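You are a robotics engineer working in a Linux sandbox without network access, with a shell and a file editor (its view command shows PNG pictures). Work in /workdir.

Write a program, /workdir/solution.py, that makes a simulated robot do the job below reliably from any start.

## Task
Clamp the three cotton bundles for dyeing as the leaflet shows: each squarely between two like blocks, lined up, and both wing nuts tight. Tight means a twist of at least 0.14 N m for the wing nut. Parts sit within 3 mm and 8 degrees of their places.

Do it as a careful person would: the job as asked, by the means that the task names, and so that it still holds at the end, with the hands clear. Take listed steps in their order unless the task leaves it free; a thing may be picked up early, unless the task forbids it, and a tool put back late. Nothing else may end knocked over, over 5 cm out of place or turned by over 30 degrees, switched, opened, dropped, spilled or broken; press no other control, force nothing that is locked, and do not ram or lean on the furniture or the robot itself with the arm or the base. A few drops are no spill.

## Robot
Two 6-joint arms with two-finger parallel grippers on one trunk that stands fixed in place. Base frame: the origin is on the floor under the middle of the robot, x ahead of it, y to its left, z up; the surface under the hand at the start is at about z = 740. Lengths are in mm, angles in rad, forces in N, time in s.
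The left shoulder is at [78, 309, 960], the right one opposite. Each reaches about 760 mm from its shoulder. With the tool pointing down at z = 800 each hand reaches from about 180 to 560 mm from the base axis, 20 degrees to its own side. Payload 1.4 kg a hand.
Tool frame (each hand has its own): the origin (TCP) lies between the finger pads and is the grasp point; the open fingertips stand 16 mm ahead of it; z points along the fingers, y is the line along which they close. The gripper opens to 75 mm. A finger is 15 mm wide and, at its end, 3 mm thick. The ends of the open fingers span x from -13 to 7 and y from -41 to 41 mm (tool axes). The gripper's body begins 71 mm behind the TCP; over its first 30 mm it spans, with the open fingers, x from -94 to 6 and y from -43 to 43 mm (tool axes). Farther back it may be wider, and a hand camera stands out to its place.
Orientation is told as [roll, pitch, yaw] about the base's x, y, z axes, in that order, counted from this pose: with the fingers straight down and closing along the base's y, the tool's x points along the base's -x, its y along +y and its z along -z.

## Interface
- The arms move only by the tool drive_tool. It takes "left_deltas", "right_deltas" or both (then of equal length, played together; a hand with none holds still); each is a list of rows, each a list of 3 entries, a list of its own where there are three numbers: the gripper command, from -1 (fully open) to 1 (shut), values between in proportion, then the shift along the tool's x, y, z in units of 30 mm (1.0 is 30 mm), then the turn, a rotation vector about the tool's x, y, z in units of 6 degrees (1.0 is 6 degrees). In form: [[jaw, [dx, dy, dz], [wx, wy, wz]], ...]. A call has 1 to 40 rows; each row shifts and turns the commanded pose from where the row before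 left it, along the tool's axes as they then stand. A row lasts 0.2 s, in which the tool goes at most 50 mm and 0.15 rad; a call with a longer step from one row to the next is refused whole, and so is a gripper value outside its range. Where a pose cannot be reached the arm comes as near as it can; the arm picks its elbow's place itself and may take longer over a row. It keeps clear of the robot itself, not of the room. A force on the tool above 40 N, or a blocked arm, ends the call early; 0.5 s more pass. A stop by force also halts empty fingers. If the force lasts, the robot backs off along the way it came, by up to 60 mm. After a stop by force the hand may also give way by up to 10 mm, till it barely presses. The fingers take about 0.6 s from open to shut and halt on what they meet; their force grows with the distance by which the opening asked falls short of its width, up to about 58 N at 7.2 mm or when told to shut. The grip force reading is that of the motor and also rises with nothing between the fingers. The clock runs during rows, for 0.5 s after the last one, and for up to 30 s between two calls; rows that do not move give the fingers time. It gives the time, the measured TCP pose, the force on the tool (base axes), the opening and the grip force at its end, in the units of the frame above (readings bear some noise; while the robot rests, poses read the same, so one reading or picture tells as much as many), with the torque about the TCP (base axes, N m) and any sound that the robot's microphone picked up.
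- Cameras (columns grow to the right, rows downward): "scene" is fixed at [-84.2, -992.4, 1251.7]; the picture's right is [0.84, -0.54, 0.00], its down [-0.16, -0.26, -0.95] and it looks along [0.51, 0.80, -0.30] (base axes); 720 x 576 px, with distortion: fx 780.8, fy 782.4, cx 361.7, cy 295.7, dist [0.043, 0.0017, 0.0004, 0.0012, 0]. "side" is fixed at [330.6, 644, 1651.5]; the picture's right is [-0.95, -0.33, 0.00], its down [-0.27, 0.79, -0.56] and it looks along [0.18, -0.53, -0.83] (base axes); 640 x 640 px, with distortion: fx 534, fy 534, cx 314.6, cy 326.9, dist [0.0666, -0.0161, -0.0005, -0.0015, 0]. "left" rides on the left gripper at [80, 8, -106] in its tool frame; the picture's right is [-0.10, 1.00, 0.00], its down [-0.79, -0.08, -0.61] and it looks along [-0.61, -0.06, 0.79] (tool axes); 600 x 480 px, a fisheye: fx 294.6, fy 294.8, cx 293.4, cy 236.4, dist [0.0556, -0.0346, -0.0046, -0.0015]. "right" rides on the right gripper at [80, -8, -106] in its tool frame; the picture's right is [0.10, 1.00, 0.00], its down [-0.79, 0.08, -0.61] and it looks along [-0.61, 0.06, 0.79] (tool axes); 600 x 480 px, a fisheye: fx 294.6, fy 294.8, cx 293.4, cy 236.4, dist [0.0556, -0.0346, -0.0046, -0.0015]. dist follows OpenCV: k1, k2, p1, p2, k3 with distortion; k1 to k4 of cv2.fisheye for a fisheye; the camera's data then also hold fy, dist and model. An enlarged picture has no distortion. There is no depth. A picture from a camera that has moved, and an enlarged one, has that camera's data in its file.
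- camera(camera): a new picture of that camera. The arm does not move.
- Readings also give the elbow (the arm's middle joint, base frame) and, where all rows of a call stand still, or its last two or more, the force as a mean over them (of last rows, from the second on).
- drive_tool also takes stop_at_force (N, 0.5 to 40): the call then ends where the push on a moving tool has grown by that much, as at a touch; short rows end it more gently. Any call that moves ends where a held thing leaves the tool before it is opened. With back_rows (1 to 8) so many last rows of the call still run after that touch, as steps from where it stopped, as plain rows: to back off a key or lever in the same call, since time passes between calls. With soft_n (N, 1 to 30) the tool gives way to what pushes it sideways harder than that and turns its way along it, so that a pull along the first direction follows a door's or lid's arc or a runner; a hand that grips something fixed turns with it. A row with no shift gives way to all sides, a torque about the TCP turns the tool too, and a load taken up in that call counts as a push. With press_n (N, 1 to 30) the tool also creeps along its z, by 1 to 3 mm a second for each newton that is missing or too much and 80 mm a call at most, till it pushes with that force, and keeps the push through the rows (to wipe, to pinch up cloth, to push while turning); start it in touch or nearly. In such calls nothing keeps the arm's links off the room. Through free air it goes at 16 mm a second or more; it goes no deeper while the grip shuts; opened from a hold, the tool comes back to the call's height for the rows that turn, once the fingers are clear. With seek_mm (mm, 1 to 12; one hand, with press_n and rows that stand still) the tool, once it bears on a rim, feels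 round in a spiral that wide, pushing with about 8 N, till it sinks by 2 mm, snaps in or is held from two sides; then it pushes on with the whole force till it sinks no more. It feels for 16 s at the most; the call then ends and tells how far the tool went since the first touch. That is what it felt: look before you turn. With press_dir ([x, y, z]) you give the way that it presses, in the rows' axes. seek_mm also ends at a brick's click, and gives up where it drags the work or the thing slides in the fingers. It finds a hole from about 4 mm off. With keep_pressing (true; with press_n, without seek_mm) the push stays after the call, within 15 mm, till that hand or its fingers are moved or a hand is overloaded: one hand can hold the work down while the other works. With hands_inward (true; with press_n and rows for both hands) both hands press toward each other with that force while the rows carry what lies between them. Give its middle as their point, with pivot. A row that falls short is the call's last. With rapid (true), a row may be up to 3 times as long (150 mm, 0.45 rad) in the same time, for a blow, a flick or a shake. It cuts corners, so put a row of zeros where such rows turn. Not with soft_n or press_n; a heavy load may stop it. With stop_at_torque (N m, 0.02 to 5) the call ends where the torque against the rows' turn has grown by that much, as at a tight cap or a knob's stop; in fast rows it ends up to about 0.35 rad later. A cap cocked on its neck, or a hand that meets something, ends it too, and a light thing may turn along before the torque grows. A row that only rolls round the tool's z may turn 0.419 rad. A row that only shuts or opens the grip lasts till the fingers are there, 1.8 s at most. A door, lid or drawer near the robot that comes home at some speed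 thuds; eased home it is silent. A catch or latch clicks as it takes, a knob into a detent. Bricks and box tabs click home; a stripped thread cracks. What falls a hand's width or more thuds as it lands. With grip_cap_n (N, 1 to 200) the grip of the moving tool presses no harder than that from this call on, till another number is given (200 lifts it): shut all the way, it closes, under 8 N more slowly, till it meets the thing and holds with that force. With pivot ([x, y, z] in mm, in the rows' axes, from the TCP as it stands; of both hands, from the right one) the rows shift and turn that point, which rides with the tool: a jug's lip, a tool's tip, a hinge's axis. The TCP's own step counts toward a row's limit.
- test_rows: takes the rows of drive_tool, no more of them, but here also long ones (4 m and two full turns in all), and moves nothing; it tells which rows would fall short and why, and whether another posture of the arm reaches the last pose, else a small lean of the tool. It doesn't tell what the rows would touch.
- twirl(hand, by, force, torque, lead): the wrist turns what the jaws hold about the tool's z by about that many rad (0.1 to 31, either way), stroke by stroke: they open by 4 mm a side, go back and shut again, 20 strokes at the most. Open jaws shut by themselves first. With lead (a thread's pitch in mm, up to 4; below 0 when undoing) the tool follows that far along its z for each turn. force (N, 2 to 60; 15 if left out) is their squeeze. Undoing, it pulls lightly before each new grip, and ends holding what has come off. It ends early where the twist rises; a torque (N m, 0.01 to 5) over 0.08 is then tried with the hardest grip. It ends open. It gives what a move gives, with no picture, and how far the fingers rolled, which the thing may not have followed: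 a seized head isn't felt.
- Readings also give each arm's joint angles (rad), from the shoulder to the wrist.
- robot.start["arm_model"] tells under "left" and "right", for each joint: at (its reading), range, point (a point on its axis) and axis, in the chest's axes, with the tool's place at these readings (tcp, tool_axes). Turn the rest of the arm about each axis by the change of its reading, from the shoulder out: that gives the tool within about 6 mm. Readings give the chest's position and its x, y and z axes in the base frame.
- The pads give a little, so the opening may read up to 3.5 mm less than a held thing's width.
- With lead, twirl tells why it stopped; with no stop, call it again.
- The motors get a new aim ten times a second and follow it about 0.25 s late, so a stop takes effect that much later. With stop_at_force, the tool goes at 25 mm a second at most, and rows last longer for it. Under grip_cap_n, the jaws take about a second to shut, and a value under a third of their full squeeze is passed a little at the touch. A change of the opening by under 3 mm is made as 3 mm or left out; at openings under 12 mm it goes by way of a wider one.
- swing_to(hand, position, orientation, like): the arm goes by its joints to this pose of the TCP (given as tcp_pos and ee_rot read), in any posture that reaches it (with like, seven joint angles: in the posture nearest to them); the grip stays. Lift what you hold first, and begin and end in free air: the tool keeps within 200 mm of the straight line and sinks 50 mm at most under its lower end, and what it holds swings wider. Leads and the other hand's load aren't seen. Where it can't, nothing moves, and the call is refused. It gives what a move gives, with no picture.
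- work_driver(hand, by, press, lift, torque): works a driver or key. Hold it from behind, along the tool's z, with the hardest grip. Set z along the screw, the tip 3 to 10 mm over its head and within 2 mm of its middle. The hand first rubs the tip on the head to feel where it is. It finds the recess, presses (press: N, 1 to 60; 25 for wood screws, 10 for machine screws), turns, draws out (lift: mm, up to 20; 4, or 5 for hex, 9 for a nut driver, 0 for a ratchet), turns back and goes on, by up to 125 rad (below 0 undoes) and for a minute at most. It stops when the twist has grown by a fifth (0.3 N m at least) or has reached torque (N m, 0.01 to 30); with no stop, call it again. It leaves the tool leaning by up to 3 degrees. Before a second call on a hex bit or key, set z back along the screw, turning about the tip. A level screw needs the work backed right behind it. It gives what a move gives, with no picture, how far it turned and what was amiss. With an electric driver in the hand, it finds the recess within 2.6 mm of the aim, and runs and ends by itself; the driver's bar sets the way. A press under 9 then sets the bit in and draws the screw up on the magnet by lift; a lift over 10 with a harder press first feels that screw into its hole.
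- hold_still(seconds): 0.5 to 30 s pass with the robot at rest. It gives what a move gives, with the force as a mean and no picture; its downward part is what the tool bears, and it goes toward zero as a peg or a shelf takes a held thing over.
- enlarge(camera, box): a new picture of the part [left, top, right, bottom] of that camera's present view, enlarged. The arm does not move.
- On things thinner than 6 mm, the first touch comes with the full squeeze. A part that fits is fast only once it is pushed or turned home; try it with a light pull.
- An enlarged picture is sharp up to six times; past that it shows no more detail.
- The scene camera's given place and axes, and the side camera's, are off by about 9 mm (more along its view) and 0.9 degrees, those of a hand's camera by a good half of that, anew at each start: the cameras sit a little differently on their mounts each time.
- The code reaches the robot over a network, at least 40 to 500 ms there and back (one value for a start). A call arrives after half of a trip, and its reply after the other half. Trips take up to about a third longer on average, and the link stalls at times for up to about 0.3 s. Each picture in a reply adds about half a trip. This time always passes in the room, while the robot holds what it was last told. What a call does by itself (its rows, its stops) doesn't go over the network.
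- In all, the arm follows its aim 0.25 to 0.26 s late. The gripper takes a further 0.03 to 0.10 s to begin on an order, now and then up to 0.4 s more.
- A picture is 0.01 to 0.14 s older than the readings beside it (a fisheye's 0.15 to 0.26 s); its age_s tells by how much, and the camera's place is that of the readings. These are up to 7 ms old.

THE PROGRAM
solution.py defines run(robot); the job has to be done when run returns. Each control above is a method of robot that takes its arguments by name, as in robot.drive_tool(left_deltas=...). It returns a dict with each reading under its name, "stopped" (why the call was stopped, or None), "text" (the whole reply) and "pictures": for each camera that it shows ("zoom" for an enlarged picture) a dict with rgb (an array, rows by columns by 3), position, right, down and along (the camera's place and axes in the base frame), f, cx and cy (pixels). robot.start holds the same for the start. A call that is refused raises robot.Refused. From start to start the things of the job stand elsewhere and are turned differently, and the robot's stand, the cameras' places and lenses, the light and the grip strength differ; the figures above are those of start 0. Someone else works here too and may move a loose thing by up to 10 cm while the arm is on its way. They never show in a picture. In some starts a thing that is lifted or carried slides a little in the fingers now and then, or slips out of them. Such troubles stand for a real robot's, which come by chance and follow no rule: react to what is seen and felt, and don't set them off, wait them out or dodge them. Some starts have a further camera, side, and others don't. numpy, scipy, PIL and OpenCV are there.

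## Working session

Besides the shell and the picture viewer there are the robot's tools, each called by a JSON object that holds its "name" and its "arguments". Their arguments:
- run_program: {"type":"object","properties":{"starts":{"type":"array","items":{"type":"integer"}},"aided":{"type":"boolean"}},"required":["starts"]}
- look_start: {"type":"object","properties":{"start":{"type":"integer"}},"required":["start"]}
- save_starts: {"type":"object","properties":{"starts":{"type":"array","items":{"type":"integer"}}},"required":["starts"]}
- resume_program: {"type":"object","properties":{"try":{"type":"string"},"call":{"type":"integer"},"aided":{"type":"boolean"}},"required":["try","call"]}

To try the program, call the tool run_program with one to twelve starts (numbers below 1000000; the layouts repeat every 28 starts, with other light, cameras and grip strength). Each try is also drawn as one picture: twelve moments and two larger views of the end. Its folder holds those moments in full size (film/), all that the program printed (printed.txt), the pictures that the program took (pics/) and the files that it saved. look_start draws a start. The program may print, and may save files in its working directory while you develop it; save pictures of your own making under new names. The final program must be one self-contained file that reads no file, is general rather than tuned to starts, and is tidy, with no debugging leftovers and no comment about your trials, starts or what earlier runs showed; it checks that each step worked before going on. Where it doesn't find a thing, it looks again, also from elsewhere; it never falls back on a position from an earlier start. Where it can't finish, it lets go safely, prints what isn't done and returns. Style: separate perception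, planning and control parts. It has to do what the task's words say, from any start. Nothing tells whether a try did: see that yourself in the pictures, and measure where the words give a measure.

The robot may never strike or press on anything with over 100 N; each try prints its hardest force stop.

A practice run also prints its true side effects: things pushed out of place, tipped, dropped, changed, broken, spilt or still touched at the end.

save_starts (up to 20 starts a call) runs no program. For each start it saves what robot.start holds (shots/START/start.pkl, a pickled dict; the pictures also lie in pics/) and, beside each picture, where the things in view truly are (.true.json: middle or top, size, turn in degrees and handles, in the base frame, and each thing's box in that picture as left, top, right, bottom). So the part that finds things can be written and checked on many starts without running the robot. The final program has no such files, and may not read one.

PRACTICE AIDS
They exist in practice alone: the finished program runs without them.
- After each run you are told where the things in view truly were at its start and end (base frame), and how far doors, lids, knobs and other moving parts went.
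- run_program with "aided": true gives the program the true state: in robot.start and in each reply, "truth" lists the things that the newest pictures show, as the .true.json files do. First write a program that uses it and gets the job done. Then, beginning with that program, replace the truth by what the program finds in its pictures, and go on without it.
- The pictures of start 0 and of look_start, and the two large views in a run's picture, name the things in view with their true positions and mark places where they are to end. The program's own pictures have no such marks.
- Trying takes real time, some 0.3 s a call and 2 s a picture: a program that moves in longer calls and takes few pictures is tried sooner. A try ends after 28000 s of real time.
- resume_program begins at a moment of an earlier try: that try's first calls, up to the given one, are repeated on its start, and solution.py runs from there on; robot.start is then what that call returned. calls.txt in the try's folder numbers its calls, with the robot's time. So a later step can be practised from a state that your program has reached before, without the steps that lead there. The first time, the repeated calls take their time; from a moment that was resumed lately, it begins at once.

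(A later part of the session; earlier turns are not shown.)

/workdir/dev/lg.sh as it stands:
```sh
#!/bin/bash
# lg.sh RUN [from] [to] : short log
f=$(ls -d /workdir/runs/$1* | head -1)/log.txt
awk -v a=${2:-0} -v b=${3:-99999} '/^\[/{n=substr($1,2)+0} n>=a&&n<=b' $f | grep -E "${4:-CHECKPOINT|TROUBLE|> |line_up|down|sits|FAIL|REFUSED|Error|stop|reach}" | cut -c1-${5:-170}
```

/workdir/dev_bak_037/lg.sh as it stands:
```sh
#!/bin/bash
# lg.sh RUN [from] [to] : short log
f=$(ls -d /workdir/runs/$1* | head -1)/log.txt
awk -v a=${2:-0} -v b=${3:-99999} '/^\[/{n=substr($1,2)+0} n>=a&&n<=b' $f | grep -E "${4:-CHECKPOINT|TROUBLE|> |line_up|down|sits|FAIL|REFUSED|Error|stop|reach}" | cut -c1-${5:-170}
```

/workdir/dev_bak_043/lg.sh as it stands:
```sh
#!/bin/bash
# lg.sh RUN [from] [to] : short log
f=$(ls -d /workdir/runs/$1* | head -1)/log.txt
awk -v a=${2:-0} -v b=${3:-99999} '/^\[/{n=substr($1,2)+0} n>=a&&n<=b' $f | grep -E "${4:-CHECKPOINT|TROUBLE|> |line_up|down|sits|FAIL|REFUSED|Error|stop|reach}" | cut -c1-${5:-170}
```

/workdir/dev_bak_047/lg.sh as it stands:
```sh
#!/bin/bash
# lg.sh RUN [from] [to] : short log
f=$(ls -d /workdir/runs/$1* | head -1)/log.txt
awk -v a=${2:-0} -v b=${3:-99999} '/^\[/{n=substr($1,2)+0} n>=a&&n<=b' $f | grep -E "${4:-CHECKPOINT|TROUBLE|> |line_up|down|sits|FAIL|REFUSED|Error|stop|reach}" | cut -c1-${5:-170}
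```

{"name": "run_program", "arguments": {"starts": [39,56,57,60,62,70,71,73,75,79,94,68], "aided": true}}

```text
start 39: the program ran to its end; ended at 1527 s after 680 calls; force stops 0; side effects: none; picture: runs/047_start39/film.png
truly, at the start (base frame, mm): dye clamp base middle [358.0, 109.0, 784.0], turned -22.0 degrees; round resist block middle [305.0, 344.0, 748.0], turned -114.0 degrees; round resist block middle [502.0, 472.0, 748.0], turned 134.0 degrees; folded cotton bundle middle [461.0, -37.0, 750.0], turned -70.0 degrees; square resist block middle [318.0, 488.0, 748.0], turned -67.0 degrees; square resist block middle [414.0, 598.0, 748.0], turned -84.0 degrees; folded cotton bundle middle [441.0, -164.0, 750.0], turned -125.0 degrees; triangle resist block middle [289.0, 558.0, 748.0], turned -27.0 degrees; triangle resist block middle [426.0, 452.0, 748.0], turned -94.0 degrees; folded cotton bundle middle [529.0, -280.0, 750.0], turned 150.0 degrees; clamp bar middle [565.0, 252.0, 746.0], turned -83.0 degrees; wing nut middle [390.0, -69.0, 750.0], turned -92.0 degrees; wing nut middle [330.0, -44.0, 750.0], turned 37.0 degrees
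truly, at the end (base frame, mm): dye clamp base middle [368.0, 120.0, 784.0], turned 35.0 degrees; round resist block middle [306.0, 78.0, 796.0], turned -180.0 degrees; round resist block middle [305.0, 77.0, 760.0], turned 127.0 degrees; folded cotton bundle middle [305.0, 77.0, 778.0], turned -56.0 degrees; square resist block middle [368.0, 120.0, 796.0], turned 125.0 degrees; square resist block middle [368.0, 120.0, 760.0], turned -146.0 degrees; folded cotton bundle middle [430.0, 163.0, 778.0], turned -55.0 degrees; triangle resist block middle [439.0, 161.0, 796.0], turned -85.0 degrees; triangle resist block middle [438.0, 160.0, 760.0], turned -85.0 degrees; folded cotton bundle middle [368.0, 120.0, 778.0], turned -146.0 degrees; clamp bar middle [368.0, 121.0, 810.0], turned 34.0 degrees; wing nut middle [261.0, 46.0, 826.0], turned 42.0 degrees; wing nut middle [475.0, 194.0, 826.0], turned 102.0 degrees; centre medallion middle [355.0, -665.0, 744.0], turned -90.0 degrees; red fabric petal middle [301.0, -765.0, 746.0], turned -88.0 degrees; blue fabric petal middle [406.0, -766.0, 746.0], turned -79.0 degrees
The three bundles are clamped and both wing nuts are tight.
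ro(-0 1|0) sq(0 -0|-1) tr(-1 -0|-0) bu(-0 1|-1) bu(0 -0|-1) bu(-1 -0|0) ro(1 1|-0) sq(0 -0|0) tr(0 -0|-0) ba(1 1|-1) nu(-0 1|826) nu(0 -1|826)
calls 680 sim 1526.0 cpu 169 missing []

start 56: the program ran to its end; ended at 1574 s after 797 calls; force stops 0; side effects: none; picture: runs/047_start56/film.png
truly, at the start (base frame, mm): dye clamp base middle [471.0, 164.0, 784.0], turned 112.0 degrees; round resist block middle [446.0, 381.0, 748.0], turned -107.0 degrees; round resist block middle [591.0, 423.0, 748.0], turned -81.0 degrees; folded cotton bundle middle [555.0, -46.0, 750.0], turned -11.0 degrees; square resist block middle [373.0, 444.0, 748.0], turned -38.0 degrees; square resist block middle [584.0, 513.0, 748.0], turned -95.0 degrees; folded cotton bundle middle [499.0, -128.0, 750.0], turned -88.0 degrees; triangle resist block middle [433.0, 502.0, 748.0], turned -84.0 degrees; triangle resist block middle [624.0, 249.0, 748.0], turned -71.0 degrees; folded cotton bundle middle [565.0, -320.0, 750.0], turned -94.0 degrees; clamp bar middle [661.0, -140.0, 746.0], turned 95.0 degrees; wing nut middle [393.0, -43.0, 750.0], turned 12.0 degrees; wing nut middle [355.0, -219.0, 750.0], turned -27.0 degrees
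truly, at the end (base frame, mm): dye clamp base middle [411.0, 196.0, 784.0], turned 110.0 degrees; round resist block middle [438.0, 125.0, 760.0], turned -173.0 degrees; round resist block middle [437.0, 125.0, 796.0], turned -128.0 degrees; folded cotton bundle middle [382.0, 268.0, 778.0], turned -70.0 degrees; square resist block middle [411.0, 195.0, 760.0], turned -70.0 degrees; square resist block middle [411.0, 195.0, 796.0], turned -69.0 degrees; folded cotton bundle middle [437.0, 125.0, 778.0], turned -69.0 degrees; triangle resist block middle [392.0, 264.0, 760.0], turned -130.0 degrees; triangle resist block middle [392.0, 263.0, 796.0], turned -130.0 degrees; folded cotton bundle middle [410.0, 196.0, 778.0], turned -69.0 degrees; clamp bar middle [411.0, 196.0, 810.0], turned -70.0 degrees; wing nut middle [457.0, 74.0, 826.0], turned 142.0 degrees; wing nut middle [366.0, 318.0, 826.0], turned -1.0 degrees; centre medallion middle [455.0, -715.0, 744.0], turned -90.0 degrees; red fabric petal middle [401.0, -815.0, 746.0], turned -88.0 degrees
The three bundles are clamped and both wing nuts are tight.
ro(0 -1|0) sq(-1 0|0) tr(-0 2|-0) bu(0 -0|1) bu(0 1|1) bu(2 3|0) ro(0 -0|0) sq(-1 0|1) tr(-1 2|-0) ba(-0 0|0) nu(-0 -1|826) nu(0 1|826)
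calls 797 sim 1574.1 cpu 209 missing []

start 57: the program ran to its end; ended at 1623 s after 806 calls; force stops 0; side effects: none; picture: runs/047_start57/film.png
truly, at the start (base frame, mm): dye clamp base middle [596.0, -214.0, 784.0], turned -74.0 degrees; round resist block middle [405.0, 373.0, 748.0], turned -85.0 degrees; round resist block middle [464.0, 436.0, 748.0], turned -112.0 degrees; folded cotton bundle middle [456.0, -95.0, 750.0], turned -14.0 degrees; square resist block middle [317.0, 445.0, 748.0], turned -74.0 degrees; square resist block middle [478.0, 568.0, 748.0], turned 135.0 degrees; folded cotton bundle middle [441.0, -198.0, 750.0], turned -99.0 degrees; triangle resist block middle [329.0, 545.0, 748.0], turned -87.0 degrees; triangle resist block middle [352.0, 297.0, 748.0], turned -97.0 degrees; folded cotton bundle middle [402.0, -313.0, 750.0], turned -114.0 degrees; clamp bar middle [585.0, 261.0, 746.0], turned 90.0 degrees; wing nut middle [297.0, -98.0, 750.0], turned -144.0 degrees; wing nut middle [358.0, -92.0, 750.0], turned -89.0 degrees
truly, at the end (base frame, mm): dye clamp base middle [388.0, 70.0, 784.0], turned 109.0 degrees; round resist block middle [414.0, -1.0, 760.0], turned 11.0 degrees; round resist block middle [412.0, -1.0, 796.0], turned -4.0 degrees; folded cotton bundle middle [413.0, 0.0, 778.0], turned -160.0 degrees; square resist block middle [388.0, 71.0, 760.0], turned -71.0 degrees; square resist block middle [385.0, 69.0, 796.0], turned 109.0 degrees; folded cotton bundle middle [386.0, 70.0, 778.0], turned 109.0 degrees; triangle resist block middle [358.0, 140.0, 796.0], turned 108.0 degrees; triangle resist block middle [371.0, 139.0, 760.0], turned -131.0 degrees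; folded cotton bundle middle [362.0, 141.0, 778.0], turned 19.0 degrees; clamp bar middle [388.0, 71.0, 810.0], turned 109.0 degrees; wing nut middle [346.0, 193.0, 826.0], turned -123.0 degrees; wing nut middle [431.0, -53.0, 826.0], turned 28.0 degrees; centre medallion middle [405.0, -715.0, 744.0], turned -90.0 degrees; red fabric petal middle [351.0, -815.0, 746.0], turned -88.0 degrees
The three bundles are clamped and both wing nuts are tight.
ro(152 1|-0) sq(-1 0|0) tr(-152 7|-60) bu(0 -1|0) bu(-1 -2|0) bu(-2 1|1) ro(151 -0|-0) sq(-0 -3|0) tr(-152 5|59) ba(-1 0|0) nu(0 0|826) nu(0 1|826)
calls 806 sim 1622.5 cpu 203 missing []

start 60: the program ran to its end; ended at 1515 s after 598 calls; force stops 0; side effects: none; picture: runs/047_start60/film.png
truly, at the start (base frame, mm): dye clamp base middle [475.0, 152.0, 784.0], turned -74.0 degrees; round resist block middle [421.0, 408.0, 748.0], turned -65.0 degrees; round resist block middle [487.0, 374.0, 748.0], turned -110.0 degrees; folded cotton bundle middle [708.0, 18.0, 750.0], turned -122.0 degrees; square resist block middle [398.0, 480.0, 748.0], turned 69.0 degrees; square resist block middle [573.0, 513.0, 748.0], turned -88.0 degrees; folded cotton bundle middle [612.0, -104.0, 750.0], turned -14.0 degrees; triangle resist block middle [470.0, 595.0, 748.0], turned -88.0 degrees; triangle resist block middle [623.0, 329.0, 748.0], turned -105.0 degrees; folded cotton bundle middle [558.0, -210.0, 750.0], turned -127.0 degrees; clamp bar middle [701.0, 370.0, 746.0], turned 86.0 degrees; wing nut middle [418.0, -95.0, 750.0], turned -155.0 degrees; wing nut middle [467.0, -147.0, 750.0], turned -55.0 degrees
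truly, at the end (base frame, mm): dye clamp base middle [420.0, 172.0, 784.0], turned -87.0 degrees; round resist block middle [415.0, 247.0, 796.0], turned -86.0 degrees; round resist block middle [415.0, 248.0, 760.0], turned 173.0 degrees; folded cotton bundle middle [423.0, 97.0, 778.0], turned -176.0 degrees; square resist block middle [398.0, 480.0, 748.0], turned 69.0 degrees; square resist block middle [420.0, 171.0, 760.0], turned -87.0 degrees; folded cotton bundle middle [418.0, 171.0, 778.0], turned 93.0 degrees; triangle resist block middle [417.0, 90.0, 760.0], turned 153.0 degrees; triangle resist block middle [623.0, 329.0, 748.0], turned -105.0 degrees; folded cotton bundle middle [416.0, 248.0, 778.0], turned 93.0 degrees; clamp bar middle [701.0, 370.0, 746.0], turned 86.0 degrees; wing nut middle [418.0, -95.0, 750.0], turned -155.0 degrees; wing nut middle [467.0, -147.0, 750.0], turned -55.0 degrees; centre medallion middle [505.0, -665.0, 744.0], turned -90.0 degrees; red fabric petal middle [451.0, -765.0, 746.0], turned -88.0 degrees
Stopped: no square is found.
Not done: the upper square block is not in place; the upper triangle block is not in place; the bar is not in place; the wing nut by the round blocks is not in place; the wing nut by the triangle blocks is not in place; the wing nut by the round blocks is not tight; the wing nut by the triangle blocks is not tight.
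ro(-0 -1|0) sq(1 -0|0) tr(0 -0|-0) bu(-0 -0|0) bu(1 -2|0) bu(-1 -1|1) ro(1 -1|-0)
calls 598 sim 1514.5 cpu 177 missing ['square']

start 62: the program ran to its end; ended at 1290 s after 682 calls; force stops 0; side effects: none; picture: runs/047_start62/film.png
truly, at the start (base frame, mm): dye clamp base middle [486.0, 227.0, 784.0], turned 79.0 degrees; round resist block middle [303.0, 360.0, 748.0], turned -53.0 degrees; round resist block middle [366.0, 436.0, 748.0], turned -92.0 degrees; folded cotton bundle middle [336.0, 2.0, 750.0], turned -107.0 degrees; square resist block middle [452.0, 499.0, 748.0], turned -50.0 degrees; square resist block middle [544.0, 612.0, 748.0], turned -80.0 degrees; folded cotton bundle middle [559.0, -117.0, 750.0], turned -111.0 degrees; triangle resist block middle [321.0, 546.0, 748.0], turned -53.0 degrees; triangle resist block middle [446.0, 425.0, 748.0], turned -85.0 degrees; folded cotton bundle middle [520.0, -247.0, 750.0], turned -68.0 degrees; clamp bar middle [618.0, 165.0, 746.0], turned 99.0 degrees; wing nut middle [346.0, -82.0, 750.0], turned -138.0 degrees; wing nut middle [388.0, -159.0, 750.0], turned -77.0 degrees
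truly, at the end (base frame, mm): dye clamp base middle [489.0, 226.0, 784.0], turned 77.0 degrees; round resist block middle [473.0, 152.0, 796.0], turned -105.0 degrees; round resist block middle [473.0, 151.0, 760.0], turned -67.0 degrees; folded cotton bundle middle [473.0, 151.0, 778.0], turned 167.0 degrees; square resist block middle [490.0, 225.0, 760.0], turned -13.0 degrees; square resist block middle [490.0, 225.0, 796.0], turned -104.0 degrees; folded cotton bundle middle [506.0, 300.0, 778.0], turned -13.0 degrees; triangle resist block middle [514.0, 304.0, 796.0], turned -43.0 degrees; triangle resist block middle [514.0, 304.0, 760.0], turned -43.0 degrees; folded cotton bundle middle [489.0, 226.0, 778.0], turned 77.0 degrees; clamp bar middle [489.0, 225.0, 810.0], turned 77.0 degrees; wing nut middle [461.0, 99.0, 826.0], turned -91.0 degrees; wing nut middle [518.0, 353.0, 826.0], turned -104.0 degrees; centre medallion middle [405.0, -665.0, 744.0], turned -90.0 degrees; red fabric petal middle [351.0, -765.0, 746.0], turned -88.0 degrees; blue fabric petal middle [456.0, -766.0, 746.0], turned -79.0 degrees
The three bundles are clamped and both wing nuts are tight.
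ro(-1 -1|-0) sq(-1 -1|-0) tr(0 0|-0) bu(-1 -1|0) bu(0 0|0) bu(-0 0|-0) ro(0 -1|-0) sq(-1 -1|-1) tr(0 0|-0) ba(-1 -0|0) nu(-0 -1|826) nu(0 0|826)
calls 682 sim 1290.2 cpu 164 missing []

start 70: the program ran to its end; ended at 1555 s after 755 calls; force stops 0; side effects: none; picture: runs/047_start70/film.png
truly, at the start (base frame, mm): dye clamp base middle [484.0, 130.0, 784.0], turned -89.0 degrees; round resist block middle [378.0, 336.0, 748.0], turned -125.0 degrees; round resist block middle [561.0, 388.0, 748.0], turned -130.0 degrees; folded cotton bundle middle [385.0, -4.0, 750.0], turned -141.0 degrees; square resist block middle [354.0, 459.0, 748.0], turned -100.0 degrees; square resist block middle [462.0, 441.0, 748.0], turned 115.0 degrees; folded cotton bundle middle [484.0, -184.0, 750.0], turned 21.0 degrees; triangle resist block middle [350.0, 542.0, 748.0], turned -82.0 degrees; triangle resist block middle [459.0, 345.0, 748.0], turned -80.0 degrees; folded cotton bundle middle [478.0, -306.0, 750.0], turned -68.0 degrees; clamp bar middle [599.0, -47.0, 746.0], turned 86.0 degrees; wing nut middle [393.0, -134.0, 750.0], turned 46.0 degrees; wing nut middle [307.0, -91.0, 750.0], turned 179.0 degrees
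truly, at the end (base frame, mm): dye clamp base middle [436.0, 149.0, 784.0], turned -111.0 degrees; round resist block middle [462.0, 219.0, 760.0], turned 135.0 degrees; round resist block middle [463.0, 220.0, 796.0], turned -157.0 degrees; folded cotton bundle middle [463.0, 219.0, 778.0], turned -22.0 degrees; square resist block middle [435.0, 148.0, 796.0], turned -111.0 degrees; square resist block middle [435.0, 148.0, 760.0], turned 69.0 degrees; folded cotton bundle middle [409.0, 77.0, 778.0], turned 69.0 degrees; triangle resist block middle [400.0, 75.0, 760.0], turned 129.0 degrees; triangle resist block middle [404.0, 85.0, 796.0], turned 9.0 degrees; folded cotton bundle middle [435.0, 148.0, 778.0], turned -21.0 degrees; clamp bar middle [435.0, 149.0, 810.0], turned 69.0 degrees; wing nut middle [389.0, 27.0, 826.0], turned -156.0 degrees; wing nut middle [482.0, 270.0, 826.0], turned -9.0 degrees; centre medallion middle [405.0, -715.0, 744.0], turned -90.0 degrees; red fabric petal middle [351.0, -815.0, 746.0], turned -88.0 degrees
The three bundles are clamped and both wing nuts are tight.
ro(1 -1|0) sq(1 -1|0) tr(1 0|-0) bu(1 0|-1) bu(1 -1|0) bu(1 1|0) ro(0 -0|0) sq(1 -1|0) tr(1 0|0) ba(0 -1|0) nu(1 -0|826) nu(1 -0|826)
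calls 755 sim 1554.1 cpu 193 missing []

start 71: the program ran to its end; ended at 1580 s after 801 calls; force stops 0; side effects: none; picture: runs/047_start71/film.png
truly, at the start (base frame, mm): dye clamp base middle [446.0, 133.0, 784.0], turned 117.0 degrees; round resist block middle [376.0, 352.0, 748.0], turned -67.0 degrees; round resist block middle [567.0, 442.0, 748.0], turned -89.0 degrees; folded cotton bundle middle [447.0, -89.0, 750.0], turned -59.0 degrees; square resist block middle [415.0, 442.0, 748.0], turned -48.0 degrees; square resist block middle [515.0, 527.0, 748.0], turned 23.0 degrees; folded cotton bundle middle [614.0, -205.0, 750.0], turned -75.0 degrees; triangle resist block middle [409.0, 531.0, 748.0], turned -59.0 degrees; triangle resist block middle [526.0, 370.0, 748.0], turned -87.0 degrees; folded cotton bundle middle [473.0, -318.0, 750.0], turned 84.0 degrees; clamp bar middle [592.0, 117.0, 746.0], turned -87.0 degrees; wing nut middle [423.0, -185.0, 750.0], turned -158.0 degrees; wing nut middle [310.0, -124.0, 750.0], turned -171.0 degrees
truly, at the end (base frame, mm): dye clamp base middle [383.0, 146.0, 784.0], turned 98.0 degrees; round resist block middle [392.0, 72.0, 796.0], turned -137.0 degrees; round resist block middle [393.0, 71.0, 760.0], turned -179.0 degrees; folded cotton bundle middle [394.0, 71.0, 778.0], turned 8.0 degrees; square resist block middle [383.0, 146.0, 796.0], turned -82.0 degrees; square resist block middle [382.0, 146.0, 760.0], turned 8.0 degrees; folded cotton bundle middle [372.0, 222.0, 778.0], turned 7.0 degrees; triangle resist block middle [379.0, 217.0, 760.0], turned -142.0 degrees; triangle resist block middle [379.0, 217.0, 796.0], turned -143.0 degrees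; folded cotton bundle middle [383.0, 146.0, 778.0], turned 98.0 degrees; clamp bar middle [383.0, 147.0, 810.0], turned -82.0 degrees; wing nut middle [365.0, 275.0, 826.0], turned -27.0 degrees; wing nut middle [401.0, 18.0, 826.0], turned -82.0 degrees; centre medallion middle [405.0, -715.0, 744.0], turned -90.0 degrees; red fabric petal middle [351.0, -815.0, 746.0], turned -88.0 degrees
The three bundles are clamped and both wing nuts are tight.
ro(0 1|0) sq(0 1|0) tr(0 1|-0) bu(0 -0|0) bu(0 0|0) bu(1 0|-1) ro(1 1|0) sq(0 0|0) tr(0 1|-1) ba(1 -0|0) nu(1 -0|826) nu(0 -0|826)
calls 801 sim 1579.2 cpu 192 missing []

start 73: the program ran to its end; ended at 1588 s after 760 calls; force stops 0; side effects: none; picture: runs/047_start73/film.png
truly, at the start (base frame, mm): dye clamp base middle [477.0, 258.0, 784.0], turned 129.0 degrees; round resist block middle [378.0, 462.0, 748.0], turned -80.0 degrees; round resist block middle [590.0, 552.0, 748.0], turned -119.0 degrees; folded cotton bundle middle [574.0, 12.0, 750.0], turned 7.0 degrees; square resist block middle [491.0, 569.0, 748.0], turned -90.0 degrees; square resist block middle [625.0, 613.0, 748.0], turned 81.0 degrees; folded cotton bundle middle [606.0, -117.0, 750.0], turned -83.0 degrees; triangle resist block middle [387.0, 660.0, 748.0], turned -54.0 degrees; triangle resist block middle [508.0, 457.0, 748.0], turned -74.0 degrees; folded cotton bundle middle [504.0, -215.0, 750.0], turned -67.0 degrees; clamp bar middle [664.0, 343.0, 746.0], turned -94.0 degrees; wing nut middle [400.0, 61.0, 750.0], turned -155.0 degrees; wing nut middle [343.0, -76.0, 750.0], turned -69.0 degrees
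truly, at the end (base frame, mm): dye clamp base middle [438.0, 270.0, 784.0], turned 114.0 degrees; round resist block middle [469.0, 200.0, 760.0], turned 180.0 degrees; round resist block middle [469.0, 199.0, 796.0], turned -166.0 degrees; folded cotton bundle middle [407.0, 339.0, 778.0], turned -67.0 degrees; square resist block middle [438.0, 269.0, 760.0], turned -66.0 degrees; square resist block middle [439.0, 268.0, 796.0], turned 114.0 degrees; folded cotton bundle middle [438.0, 270.0, 778.0], turned -156.0 degrees; triangle resist block middle [417.0, 336.0, 796.0], turned -126.0 degrees; triangle resist block middle [416.0, 337.0, 760.0], turned -127.0 degrees; folded cotton bundle middle [469.0, 201.0, 778.0], turned -66.0 degrees; clamp bar middle [438.0, 269.0, 810.0], turned 114.0 degrees; wing nut middle [491.0, 151.0, 826.0], turned -34.0 degrees; wing nut middle [386.0, 389.0, 826.0], turned -25.0 degrees; centre medallion middle [455.0, -615.0, 744.0], turned -90.0 degrees; red fabric petal middle [401.0, -715.0, 746.0], turned -88.0 degrees; blue fabric petal middle [506.0, -716.0, 746.0], turned -79.0 degrees
The three bundles are clamped and both wing nuts are tight.
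ro(-1 0|-0) sq(-1 0|0) tr(-0 -0|-1) bu(0 -0|0) bu(0 -0|0) bu(-0 0|-1) ro(-1 1|0) sq(-2 -0|0) tr(-2 -1|-0) ba(-1 0|0) nu(-0 -0|826) nu(-0 -1|826)
calls 760 sim 1588.0 cpu 185 missing []

start 75: the program ran to its end; ended at 1367 s after 768 calls; force stops 0; side effects: none; picture: runs/047_start75/film.png
truly, at the start (base frame, mm): dye clamp base middle [456.0, 139.0, 784.0], turned 54.0 degrees; round resist block middle [375.0, 326.0, 748.0], turned -115.0 degrees; round resist block middle [537.0, 459.0, 748.0], turned -126.0 degrees; folded cotton bundle middle [539.0, -82.0, 750.0], turned -112.0 degrees; square resist block middle [348.0, 395.0, 748.0], turned -99.0 degrees; square resist block middle [582.0, 529.0, 748.0], turned -134.0 degrees; folded cotton bundle middle [546.0, -184.0, 750.0], turned -70.0 degrees; triangle resist block middle [339.0, 492.0, 748.0], turned -72.0 degrees; triangle resist block middle [526.0, 370.0, 748.0], turned -94.0 degrees; folded cotton bundle middle [508.0, -317.0, 750.0], turned -85.0 degrees; clamp bar middle [639.0, -1.0, 746.0], turned 98.0 degrees; wing nut middle [374.0, -138.0, 750.0], turned -110.0 degrees; wing nut middle [454.0, -123.0, 750.0], turned 173.0 degrees
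truly, at the end (base frame, mm): dye clamp base middle [452.0, 143.0, 784.0], turned 47.0 degrees; round resist block middle [399.0, 88.0, 760.0], turned -96.0 degrees; round resist block middle [399.0, 87.0, 796.0], turned -179.0 degrees; folded cotton bundle middle [503.0, 199.0, 778.0], turned -44.0 degrees; square resist block middle [452.0, 143.0, 760.0], turned -133.0 degrees; square resist block middle [451.0, 143.0, 796.0], turned 137.0 degrees; folded cotton bundle middle [452.0, 143.0, 778.0], turned -43.0 degrees; triangle resist block middle [512.0, 197.0, 760.0], turned -73.0 degrees; triangle resist block middle [513.0, 198.0, 796.0], turned -74.0 degrees; folded cotton bundle middle [399.0, 86.0, 778.0], turned -44.0 degrees; clamp bar middle [452.0, 143.0, 810.0], turned 47.0 degrees; wing nut middle [362.0, 49.0, 826.0], turned 24.0 degrees; wing nut middle [541.0, 237.0, 826.0], turned 79.0 degrees; centre medallion middle [405.0, -715.0, 744.0], turned -90.0 degrees; red fabric petal middle [351.0, -815.0, 746.0], turned -88.0 degrees
The three bundles are clamped and both wing nuts are tight.
ro(-0 1|-0) sq(0 0|0) tr(-1 0|-0) bu(-2 -0|-1) bu(0 0|-0) bu(-0 1|-1) ro(-1 1|-0) sq(-1 1|0) tr(0 0|-1) ba(0 0|0) nu(-0 2|826) nu(-1 -1|826)
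calls 768 sim 1366.7 cpu 189 missing []

start 79: the program ran to its end; ended at 1460 s after 781 calls; force stops 0; side effects: none; picture: runs/047_start79/film.png
truly, at the start (base frame, mm): dye clamp base middle [480.0, 111.0, 784.0], turned 179.0 degrees; round resist block middle [304.0, 324.0, 748.0], turned -33.0 degrees; round resist block middle [566.0, 400.0, 748.0], turned -125.0 degrees; folded cotton bundle middle [583.0, -3.0, 750.0], turned -129.0 degrees; square resist block middle [411.0, 363.0, 748.0], turned -106.0 degrees; square resist block middle [486.0, 553.0, 748.0], turned 14.0 degrees; folded cotton bundle middle [478.0, -151.0, 750.0], turned -74.0 degrees; triangle resist block middle [486.0, 640.0, 748.0], turned -178.0 degrees; triangle resist block middle [477.0, 328.0, 748.0], turned -80.0 degrees; folded cotton bundle middle [501.0, -225.0, 750.0], turned -88.0 degrees; clamp bar middle [474.0, 227.0, 746.0], turned 6.0 degrees; wing nut middle [484.0, -78.0, 750.0], turned 45.0 degrees; wing nut middle [307.0, -72.0, 750.0], turned -62.0 degrees
truly, at the end (base frame, mm): dye clamp base middle [410.0, -50.0, 784.0], turned 129.0 degrees; round resist block middle [458.0, -109.0, 796.0], turned -129.0 degrees; round resist block middle [458.0, -109.0, 760.0], turned 170.0 degrees; folded cotton bundle middle [459.0, -110.0, 778.0], turned 129.0 degrees; square resist block middle [410.0, -50.0, 796.0], turned -142.0 degrees; square resist block middle [410.0, -50.0, 760.0], turned -52.0 degrees; folded cotton bundle middle [411.0, -50.0, 778.0], turned -141.0 degrees; triangle resist block middle [361.0, 7.0, 796.0], turned 128.0 degrees; triangle resist block middle [371.0, 9.0, 760.0], turned -111.0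 degrees; folded cotton bundle middle [363.0, 9.0, 778.0], turned 38.0 degrees; clamp bar middle [410.0, -51.0, 810.0], turned -51.0 degrees; wing nut middle [492.0, -151.0, 826.0], turned -163.0 degrees; wing nut middle [328.0, 51.0, 826.0], turned 128.0 degrees; centre medallion middle [405.0, -665.0, 744.0], turned -90.0 degrees; red fabric petal middle [351.0, -765.0, 746.0], turned -88.0 degrees; blue fabric petal middle [456.0, -766.0, 746.0], turned -79.0 degrees
The three bundles are clamped and both wing nuts are tight.
ro(-0 -0|0) sq(0 0|-1) tr(-0 0|-0) bu(-1 -0|0) bu(-1 -1|0) bu(-1 -1|-1) ro(-0 -0|0) sq(0 0|-1) tr(-1 -0|-1) ba(-1 1|0) nu(-0 -0|826) nu(0 0|826)
calls 781 sim 1460.2 cpu 209 missing []

start 94: the program ran to its end; ended at 1570 s after 841 calls; force stops 0; side effects: none; picture: runs/047_start94/film.png
truly, at the start (base frame, mm): dye clamp base middle [456.0, 288.0, 784.0], turned 136.0 degrees; round resist block middle [439.0, 466.0, 748.0], turned 171.0 degrees; round resist block middle [632.0, 566.0, 748.0], turned -55.0 degrees; folded cotton bundle middle [513.0, 8.0, 750.0], turned -91.0 degrees; square resist block middle [434.0, 554.0, 748.0], turned -80.0 degrees; square resist block middle [566.0, 652.0, 748.0], turned -119.0 degrees; folded cotton bundle middle [601.0, -49.0, 750.0], turned -118.0 degrees; triangle resist block middle [522.0, 540.0, 748.0], turned -85.0 degrees; triangle resist block middle [547.0, 462.0, 748.0], turned -94.0 degrees; folded cotton bundle middle [420.0, -217.0, 750.0], turned 93.0 degrees; clamp bar middle [662.0, 233.0, 746.0], turned -91.0 degrees; wing nut middle [384.0, 70.0, 750.0], turned 154.0 degrees; wing nut middle [420.0, -79.0, 750.0], turned -73.0 degrees
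truly, at the end (base frame, mm): dye clamp base middle [445.0, 309.0, 784.0], turned 127.0 degrees; round resist block middle [490.0, 248.0, 760.0], turned 29.0 degrees; round resist block middle [490.0, 246.0, 796.0], turned -67.0 degrees; folded cotton bundle middle [491.0, 247.0, 778.0], turned -144.0 degrees; square resist block middle [445.0, 308.0, 760.0], turned -53.0 degrees; square resist block middle [446.0, 308.0, 796.0], turned -144.0 degrees; folded cotton bundle middle [399.0, 370.0, 778.0], turned -144.0 degrees; triangle resist block middle [409.0, 369.0, 760.0], turned -114.0 degrees; triangle resist block middle [408.0, 368.0, 796.0], turned -114.0 degrees; folded cotton bundle middle [445.0, 309.0, 778.0], turned -143.0 degrees; clamp bar middle [445.0, 308.0, 810.0], turned -53.0 degrees; wing nut middle [367.0, 413.0, 826.0], turned -68.0 degrees; wing nut middle [523.0, 205.0, 826.0], turned -21.0 degrees; centre medallion middle [455.0, -615.0, 744.0], turned -90.0 degrees; red fabric petal middle [401.0, -715.0, 746.0], turned -88.0 degrees; blue fabric petal middle [506.0, -716.0, 746.0], turned -79.0 degrees
The three bundles are clamped and both wing nuts are tight.
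ro(0 1|-0) sq(-1 1|0) tr(-1 -0|-1) bu(-1 1|-1) bu(0 0|0) bu(0 0|-1) ro(-1 2|-0) sq(-1 -0|-1) tr(-1 1|-1) ba(-1 1|0) nu(0 0|826) nu(-0 -0|826)
calls 841 sim 1569.7 cpu 208 missing []

start 68: the program ran to its end; ended at 1309 s after 646 calls; force stops 0; side effects: none; picture: runs/047_start68/film.png
truly, at the start (base frame, mm): dye clamp base middle [563.0, 129.0, 784.0], turned 87.0 degrees; round resist block middle [259.0, 314.0, 748.0], turned -4.0 degrees; round resist block middle [340.0, 320.0, 748.0], turned -132.0 degrees; folded cotton bundle middle [549.0, -119.0, 750.0], turned 25.0 degrees; square resist block middle [402.0, 387.0, 748.0], turned -92.0 degrees; square resist block middle [499.0, 467.0, 748.0], turned -94.0 degrees; folded cotton bundle middle [406.0, -173.0, 750.0], turned -115.0 degrees; triangle resist block middle [343.0, 473.0, 748.0], turned -63.0 degrees; triangle resist block middle [480.0, 328.0, 748.0], turned -100.0 degrees; folded cotton bundle middle [308.0, -356.0, 750.0], turned 87.0 degrees; clamp bar middle [321.0, 126.0, 746.0], turned 100.0 degrees; wing nut middle [393.0, -96.0, 750.0], turned -96.0 degrees; wing nut middle [278.0, -186.0, 750.0], turned -69.0 degrees
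truly, at the end (base frame, mm): dye clamp base middle [443.0, 223.0, 784.0], turned 70.0 degrees; round resist block middle [417.0, 152.0, 796.0], turned -94.0 degrees; round resist block middle [417.0, 151.0, 760.0], turned -86.0 degrees; folded cotton bundle middle [469.0, 293.0, 778.0], turned -110.0 degrees; square resist block middle [444.0, 222.0, 796.0], turned 159.0 degrees; square resist block middle [443.0, 223.0, 760.0], turned -111.0 degrees; folded cotton bundle middle [443.0, 223.0, 778.0], turned -110.0 degrees; triangle resist block middle [478.0, 297.0, 796.0], turned -50.0 degrees; triangle resist block middle [478.0, 296.0, 760.0], turned -50.0 degrees; folded cotton bundle middle [417.0, 152.0, 778.0], turned 160.0 degrees; clamp bar middle [443.0, 224.0, 810.0], turned -110.0 degrees; wing nut middle [398.0, 101.0, 826.0], turned -76.0 degrees; wing nut middle [489.0, 345.0, 826.0], turned -81.0 degrees; centre medallion middle [355.0, -765.0, 744.0], turned -90.0 degrees
The three bundles are clamped and both wing nuts are tight.
ro(-1 -0|-0) sq(0 0|-1) tr(-1 -1|0) bu(0 0|0) bu(0 0|0) bu(-1 -0|0) ro(0 0|-0) sq(-1 -1|-1) tr(0 -0|0) ba(1 0|0) nu(-0 1|826) nu(0 -1|826)
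calls 646 sim 1308.4 cpu 155 missing []
```

```bash
cd /workdir/dev; echo == 60; ./lg.sh 047_start60 0 9999 'square|TROUBLE|CHECKPOINT' 170 | grep -v "square 4\|square 1 OK" | head -50; echo == 57; ./lg.sh 047_start57 0 9999 'CHECKPOINT|TROUBLE|adopt.*base|VERDICT' 200
```

```text
== 60
[55 151s] CHECKPOINT slide_base 
[64 177s] CHECKPOINT fill lower round block
[81 206s] CHECKPOINT fill lower square block
[81 206s] > take square1 left
[87 220s] > insert square1 lower square block
[110 248s]   sits lower square block (0.2 0.0 0.3|0.1 -0.1 -0.4)
[110 248s] CHECKPOINT fill lower triangle block
[130 281s] CHECKPOINT fill bundle on the round block
[143 318s] CHECKPOINT fill bundle on the round block
[166 357s] CHECKPOINT fill bundle on the square block
[179 393s] CHECKPOINT fill bundle on the square block
[186 416s] > insert bundle7 bundle on the square block
[199 430s]   sits bundle on the square block (0.1 -0.7 0.0|0.1 0.0 0.0)
[199 430s] CHECKPOINT fill bundle on the triangle block
[199 430s] CHECKPOINT draw_in bundle8  
[210 480s] CHECKPOINT fill bundle on the triangle block
[229 509s] CHECKPOINT fill upper round block
[257 550s] CHECKPOINT fill upper square block
[257 550s] TROUBLE in fill no square is found
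[294 651s] CHECKPOINT fill upper square block
[294 651s] TROUBLE in fill no square is found
[331 756s] CHECKPOINT fill upper square block
[331 756s] TROUBLE in fill no square is found
[368 861s] CHECKPOINT fill upper square block
[368 861s] TROUBLE in fill no square is found
[408 977s] CHECKPOINT fill upper square block
[408 977s] TROUBLE in fill no square is found
[445 1081s] CHECKPOINT fill upper square block
[445 1081s] TROUBLE in fill no square is found
[482 1186s] CHECKPOINT fill upper square block
[482 1186s] TROUBLE in fill no square is found
[521 1300s] CHECKPOINT fill upper square block
[521 1300s] TROUBLE in fill no square is found
[557 1402s] CHECKPOINT fill upper square block
[557 1402s] TROUBLE in fill no square is found
[595 1508s] CHECKPOINT fill upper square block
[595 1508s] TROUBLE in fill no square is found
[597 1514s] 1 square (400.6 170.8 756.7 yaw 3.4 tilt 1.0)
[597 1514s] 4 square MISSING
[597 1514s] CHECKPOINT end
[598 1514s] true lower square block [ 1.  -0.1  0. ] est (0.1 -0.0 0.1|0.0 0.1 -0.1)
[598 1514s] true bundle on the square block [ 0.9 -2.   0. ] est (0.6 -1.2 0.6|0.1 0.2 0.1)
== 57
[4 0s]   adopt #25 base 10 FAIL sup 0.80 shown 0.66 d 563 (-0.2 8.3 -4.1|0.9 -0.2 -0.1) 
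[9 19s]   adopt #35 base 10 FAIL sup 0.45 shown 0.43 d 385 (-7.2 -22.7 13.8|0.8 -1.4 -0.7) 
[11 27s]   adopt #41 base 10 OK sup 0.70 shown 1.00 d 500 (5.8 1.4 -4.5|0.0 0.4 0.4) err [-8.4 12.3 -0.1] 0.8
[55 126s] CHECKPOINT slide_base 
[63 147s] CHECKPOINT fill lower round block
[84 186s] CHECKPOINT fill lower square block
[96 217s] CHECKPOINT fill lower square block
[126 265s] CHECKPOINT fill lower triangle block
[139 297s] CHECKPOINT fill lower triangle block
[160 338s] CHECKPOINT fill bundle on the round block
[182 372s] CHECKPOINT fill bundle on the square block
[201 401s] CHECKPOINT fill bundle on the triangle block
[220 429s] CHECKPOINT fill upper round block
[249 471s] CHECKPOINT fill upper round block
[273 509s] CHECKPOINT fill upper square block
[281 528s] TROUBLE in take stopped in row 5 (left hand): the held thing left the tool; the commanded pose is now the measured one
[281 528s] TROUBLE in bring stopped in row 5 (left hand): the held thing left the tool; the commanded pose is now the measured one
[281 528s] TROUBLE in fill stopped in row 5 (left hand): the held thing left the tool; the commanded pose is now the measured one
[284 531s] CHECKPOINT fill upper square block
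[296 555s] CHECKPOINT fill upper square block
[325 604s] CHECKPOINT fill upper triangle block
[338 636s] CHECKPOINT fill upper triangle block
[364 677s] CHECKPOINT fill bar
[364 677s] CHECKPOINT draw_in bar9  
[378 711s] CHECKPOINT fill bar
[390 740s] CHECKPOINT fill bar
[400 763s] VERDICT ro(0 -0|0) sq(1 -0|0) tr(1 -1|0) bu(1 -0|0) bu(1 -0|0) bu(-0 0|1) ro(1 1|0) sq(-0 0|0) tr(1 1|0)
[451 838s] CHECKPOINT fill wing nut by the round blocks
[460 857s] VERDICT ro(0 -0|0) sq(1 -0|0) tr(1 -1|0) bu(1 -0|0) bu(1 -0|0) bu(-0 0|1) ro(1 1|0) sq(-0 0|0) tr(1 1|0) ba(-0 0|0)
[486 900s] TROUBLE in start_nut the base is not where it was
[486 900s] TROUBLE in fill the base is not where it was
[488 906s]   adopt #647 base 10 OK sup 0.69 shown 0.49 d 311 (14.2 1.2 -2.6|-0.2 -0.9 -0.4) err [-8.2 21.3 -0. ] 179.4
[493 914s] CHECKPOINT fill wing nut by the round blocks
[502 936s] VERDICT ro(152 -1|0) sq(-1 -1|0) tr(-152 7|-60) bu(-0 -2|0) bu(-0 -1|0) bu(-2 0|0) ro(151 -1|-0) sq(-1 -2|0) tr(-153 6|-60) ba(-0 -1|0)
[519 966s] CHECKPOINT fill wing nut by the triangle blocks
[523 977s] TROUBLE in take the nut is not where it was
[523 977s] TROUBLE in fill the nut is not where it was
[526 980s] CHECKPOINT fill wing nut by the triangle blocks
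[534 993s] VERDICT ro(153 0|0) sq(-0 -1|0) tr(-152 7|-60) bu(1 -1|1) bu(-0 -1|0) bu(-0 1|0) ro(151 -0|-0) sq(-0 -1|0) tr(-152 6|-60) ba(0 0|0) nu(0 -0|832)
[552 1022s] VERDICT ro(153 0|0) sq(-0 -1|0) tr(-152 8|-60) bu(0 -1|0) bu(-0 -1|0) bu(-0 1|0) ro(151 -0|-0) sq(-0 -1|0) tr(-152 6|-60) ba(0 0|0) nu(0 -0|832) nu(1 0|832)
[552 1022s] CHECKPOINT tighten wing nut by the round blocks
[696 1344s] VERDICT ro(152 1|-0) sq(-0 -1|-0) tr(-152 7|60) bu(0 -2|0) bu(-1 -2|0) bu(-1 1|1) ro(151 -1|-0) sq(-0 -4|0) tr(-152 4|-60) ba(-1 0|1) nu(0 -1|826) nu(-0 1|832)
[696 1344s] CHECKPOINT tighten wing nut by the triangle blocks
[805 1622s] CHECKPOINT end
[806 1622s] VERDICT ro(152 1|-0) sq(-1 0|0) tr(-152 7|-60) bu(0 -1|0) bu(-1 -2|0) bu(-2 1|1) ro(151 -0|-0) sq(-0 -3|0) tr(-152 5|59) ba(-1 0|0) nu(0 0|826) nu(0 1|826)
```

```bash
cd /workdir/dev; export OMP_NUM_THREADS=1 OPENBLAS_NUM_THREADS=1; ./lg.sh 047_start60 0 130 'square' 190 | head -60; echo; ./lg.sh 047_start60 257 294 'square|adopt' 170 | head -30;  ./lg.sh 047_start60 597 598 '^[^m]*(yaw|MISS)' | head -20
```

```text
[2 0s]   adopt #9 square 1 OK sup 0.98 shown 0.74 d 520 (8.3 0.5 -4.7|-0.7 -1.1 2.1) err [-28.1  28.8  -0. ] 5.1
[13 36s]   measure #49 square 1 OK sup 0.90 shown 0.91 d 378 (0.3 -0.3 1.1|0.5 -0.3 0.9) err [-4.8  2.7  0. ] 0.9
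[33 92s]   measure #79 square 1 OK sup 0.90 shown 0.91 d 382 (-0.3 -0.2 0.5|0.3 -0.4 0.9) err [-2.2 -0.7  0. ] 0.5
[43 122s]   measure #93 square 1 OK sup 0.89 shown 0.52 d 472 (-0.7 0.4 -0.0|0.0 -0.3 0.8) err [-2.2 -0.9 -0. ] 0.5
[52 141s]   measure #105 square 1 OK sup 0.94 shown 1.00 d 323 (-1.1 -0.2 1.0|0.7 -0.1 -0.6) err [-2.4 -0.7  0.1] 0.3
[66 184s]   measure #128 square 1 OK sup 0.95 shown 0.94 d 291 (0.1 -0.0 0.2|0.5 -0.3 -0.0) err [-3.4 -1.1  0.1] 0.3
[81 206s] CHECKPOINT fill lower square block
[81 206s] > take square1 left
[83 213s]   measure #143 square 1 OK sup 0.93 shown 1.00 d 184 (-1.7 1.2 0.3|-0.1 0.1 -0.3) err [-4.3 -0.3  0.1] 0.0
[87 220s]   measure #146 square 1 OK sup 0.92 shown 0.69 d 153 (-0.2 0.9 0.2|-0.6 1.2 -0.7) onbase est (-333.7 171.9 43.5 yaw 88.1 tilt 0.8) true (-331.5 171.6 42.0 yaw -1.0 tilt 0.0) 0
[87 220s] > insert square1 lower square block
[90 226s]   measure #154 square 1 OK sup 0.94 shown 0.69 d 153 (-0.3 0.2 -0.1|0.3 0.4 0.6) onbase est (-1.2 -1.0 48.6 yaw 90.3 tilt 0.3) true (-1.1 -0.9 48.0 yaw 1.0 tilt 0.0) 1
[93 229s]   measure #162 square 1 OK sup 0.91 shown 0.69 d 153 (-0.2 -0.1 0.1|-0.1 0.2 -0.5) onbase est (-1.2 0.6 22.5 yaw 89.7 tilt 0.4) true (-1.0 0.1 22.0 yaw 0.0 tilt 0.0) 1
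[96 232s]   measure #170 square 1 OK sup 0.92 shown 0.70 d 153 (-0.4 0.1 0.1|0.1 0.1 0.7) onbase est (-0.4 -0.8 21.1 yaw 90.5 tilt 0.2) true (-0.1 -1.0 21.0 yaw 1.0 tilt 0.0) 1
[99 235s]   measure #178 square 1 OK sup 0.93 shown 0.70 d 152 (-0.3 0.1 0.2|0.1 0.0 0.2) onbase est (-1.3 -0.6 23.0 yaw 90.1 tilt 0.3) true (-1.1 -0.9 23.0 yaw 0.0 tilt 0.0) 1
[102 238s]   measure #186 square 1 OK sup 0.91 shown 0.70 d 152 (-0.3 0.1 0.2|0.1 -0.0 0.3) onbase est (1.2 -0.6 21.1 yaw 90.1 tilt 0.1) true (1.0 -0.1 21.0 yaw 0.0 tilt 0.0) 1
[105 241s]   measure #194 square 1 OK sup 0.90 shown 0.70 d 153 (0.1 0.1 -0.0|0.1 -0.1 0.4) onbase est (-0.3 1.0 21.9 yaw 90.5 tilt 0.0) true (0.1 1.0 21.0 yaw 0.0 tilt 0.0) 1
[110 248s]   measure #201 square 1 OK sup 0.94 shown 0.81 d 180 (-0.8 0.5 -0.1|-0.2 0.2 -0.2) onbase est (-0.0 0.2 12.3 yaw 89.6 tilt 0.1) true (1.0 -0.1 12.0 yaw 0.0 tilt 0.0) 0
[110 248s]   sits lower square block (0.2 0.0 0.3|0.1 -0.1 -0.4)
[118 270s]   measure #206 square 1 OK sup 0.92 shown 0.78 d 151 (-0.1 -0.8 -0.7|0.1 0.2 -0.1) onbase est (0.2 0.0 12.0 yaw 90.0 tilt 0.0) true (1.0 -0.1 12.0 yaw 0.0 tilt 0.0) 0
[121 273s]   measure #211 square 1 OK sup 0.89 shown 0.79 d 126 (0.0 -0.2 -0.6|0.1 0.1 -0.3) onbase est (0.2 0.0 12.0 yaw 90.0 tilt 0.1) true (1.0 -0.1 12.0 yaw 0.0 tilt 0.0) 0
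[124 275s]   measure #215 square 1 OK sup 0.91 shown 0.81 d 124 (-0.1 -0.3 -0.5|0.1 0.0 -0.2) onbase est (0.3 0.0 12.0 yaw 90.0 tilt 0.1) true (1.0 -0.1 12.0 yaw 0.0 tilt 0.0) 0
[129 281s]   measure #219 square 1 OK sup 0.92 shown 0.62 d 156 (-0.0 0.5 0.1|0.1 0.1 -0.1) onbase est (0.2 0.0 12.0 yaw 89.9 tilt 0.1) true (1.0 -0.1 12.0 yaw 0.0 tilt 0.0) 0

[257 550s] CHECKPOINT fill upper square block
[257 550s] TROUBLE in fill no square is found
[294 651s] CHECKPOINT fill upper square block
[294 651s] TROUBLE in fill no square is found
[597 1514s] 0 round (396.3 246.4 792.9 yaw 152.2 tilt 0.5)
[597 1514s] 1 square (400.6 170.8 756.7 yaw 3.4 tilt 1.0)
[597 1514s] 2 triangle (596.4 331.2 740.2 yaw 15.4 tilt 0.5)
[597 1514s] 3 round (395.7 247.1 756.8 yaw 93.6 tilt 0.8)
[597 1514s] 4 square MISSING
[597 1514s] 5 triangle (401.5 94.2 756.3 yaw -86.5 tilt 0.9)
[597 1514s] 6 bundle (396.6 247.0 773.1 yaw 3.9 tilt 1.1)
[597 1514s] 7 bundle (399.7 170.1 773.1 yaw -86.4 tilt 0.9)
[597 1514s] 8 bundle (404.9 96.4 772.7 yaw 93.8 tilt 1.8)
[597 1514s] 9 bar (678.6 370.6 739.7 yaw 86.3 tilt 1.0)
[597 1514s] 10 base (400.4 170.9 744.6 yaw -86.4 tilt 0.9)
[597 1514s] 11 nut (404.0 -100.2 740.1 yaw 26.0 tilt 0.1)
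[597 1514s] 12 nut (452.7 -145.1 740.1 yaw 125.0 tilt 0.2)
```

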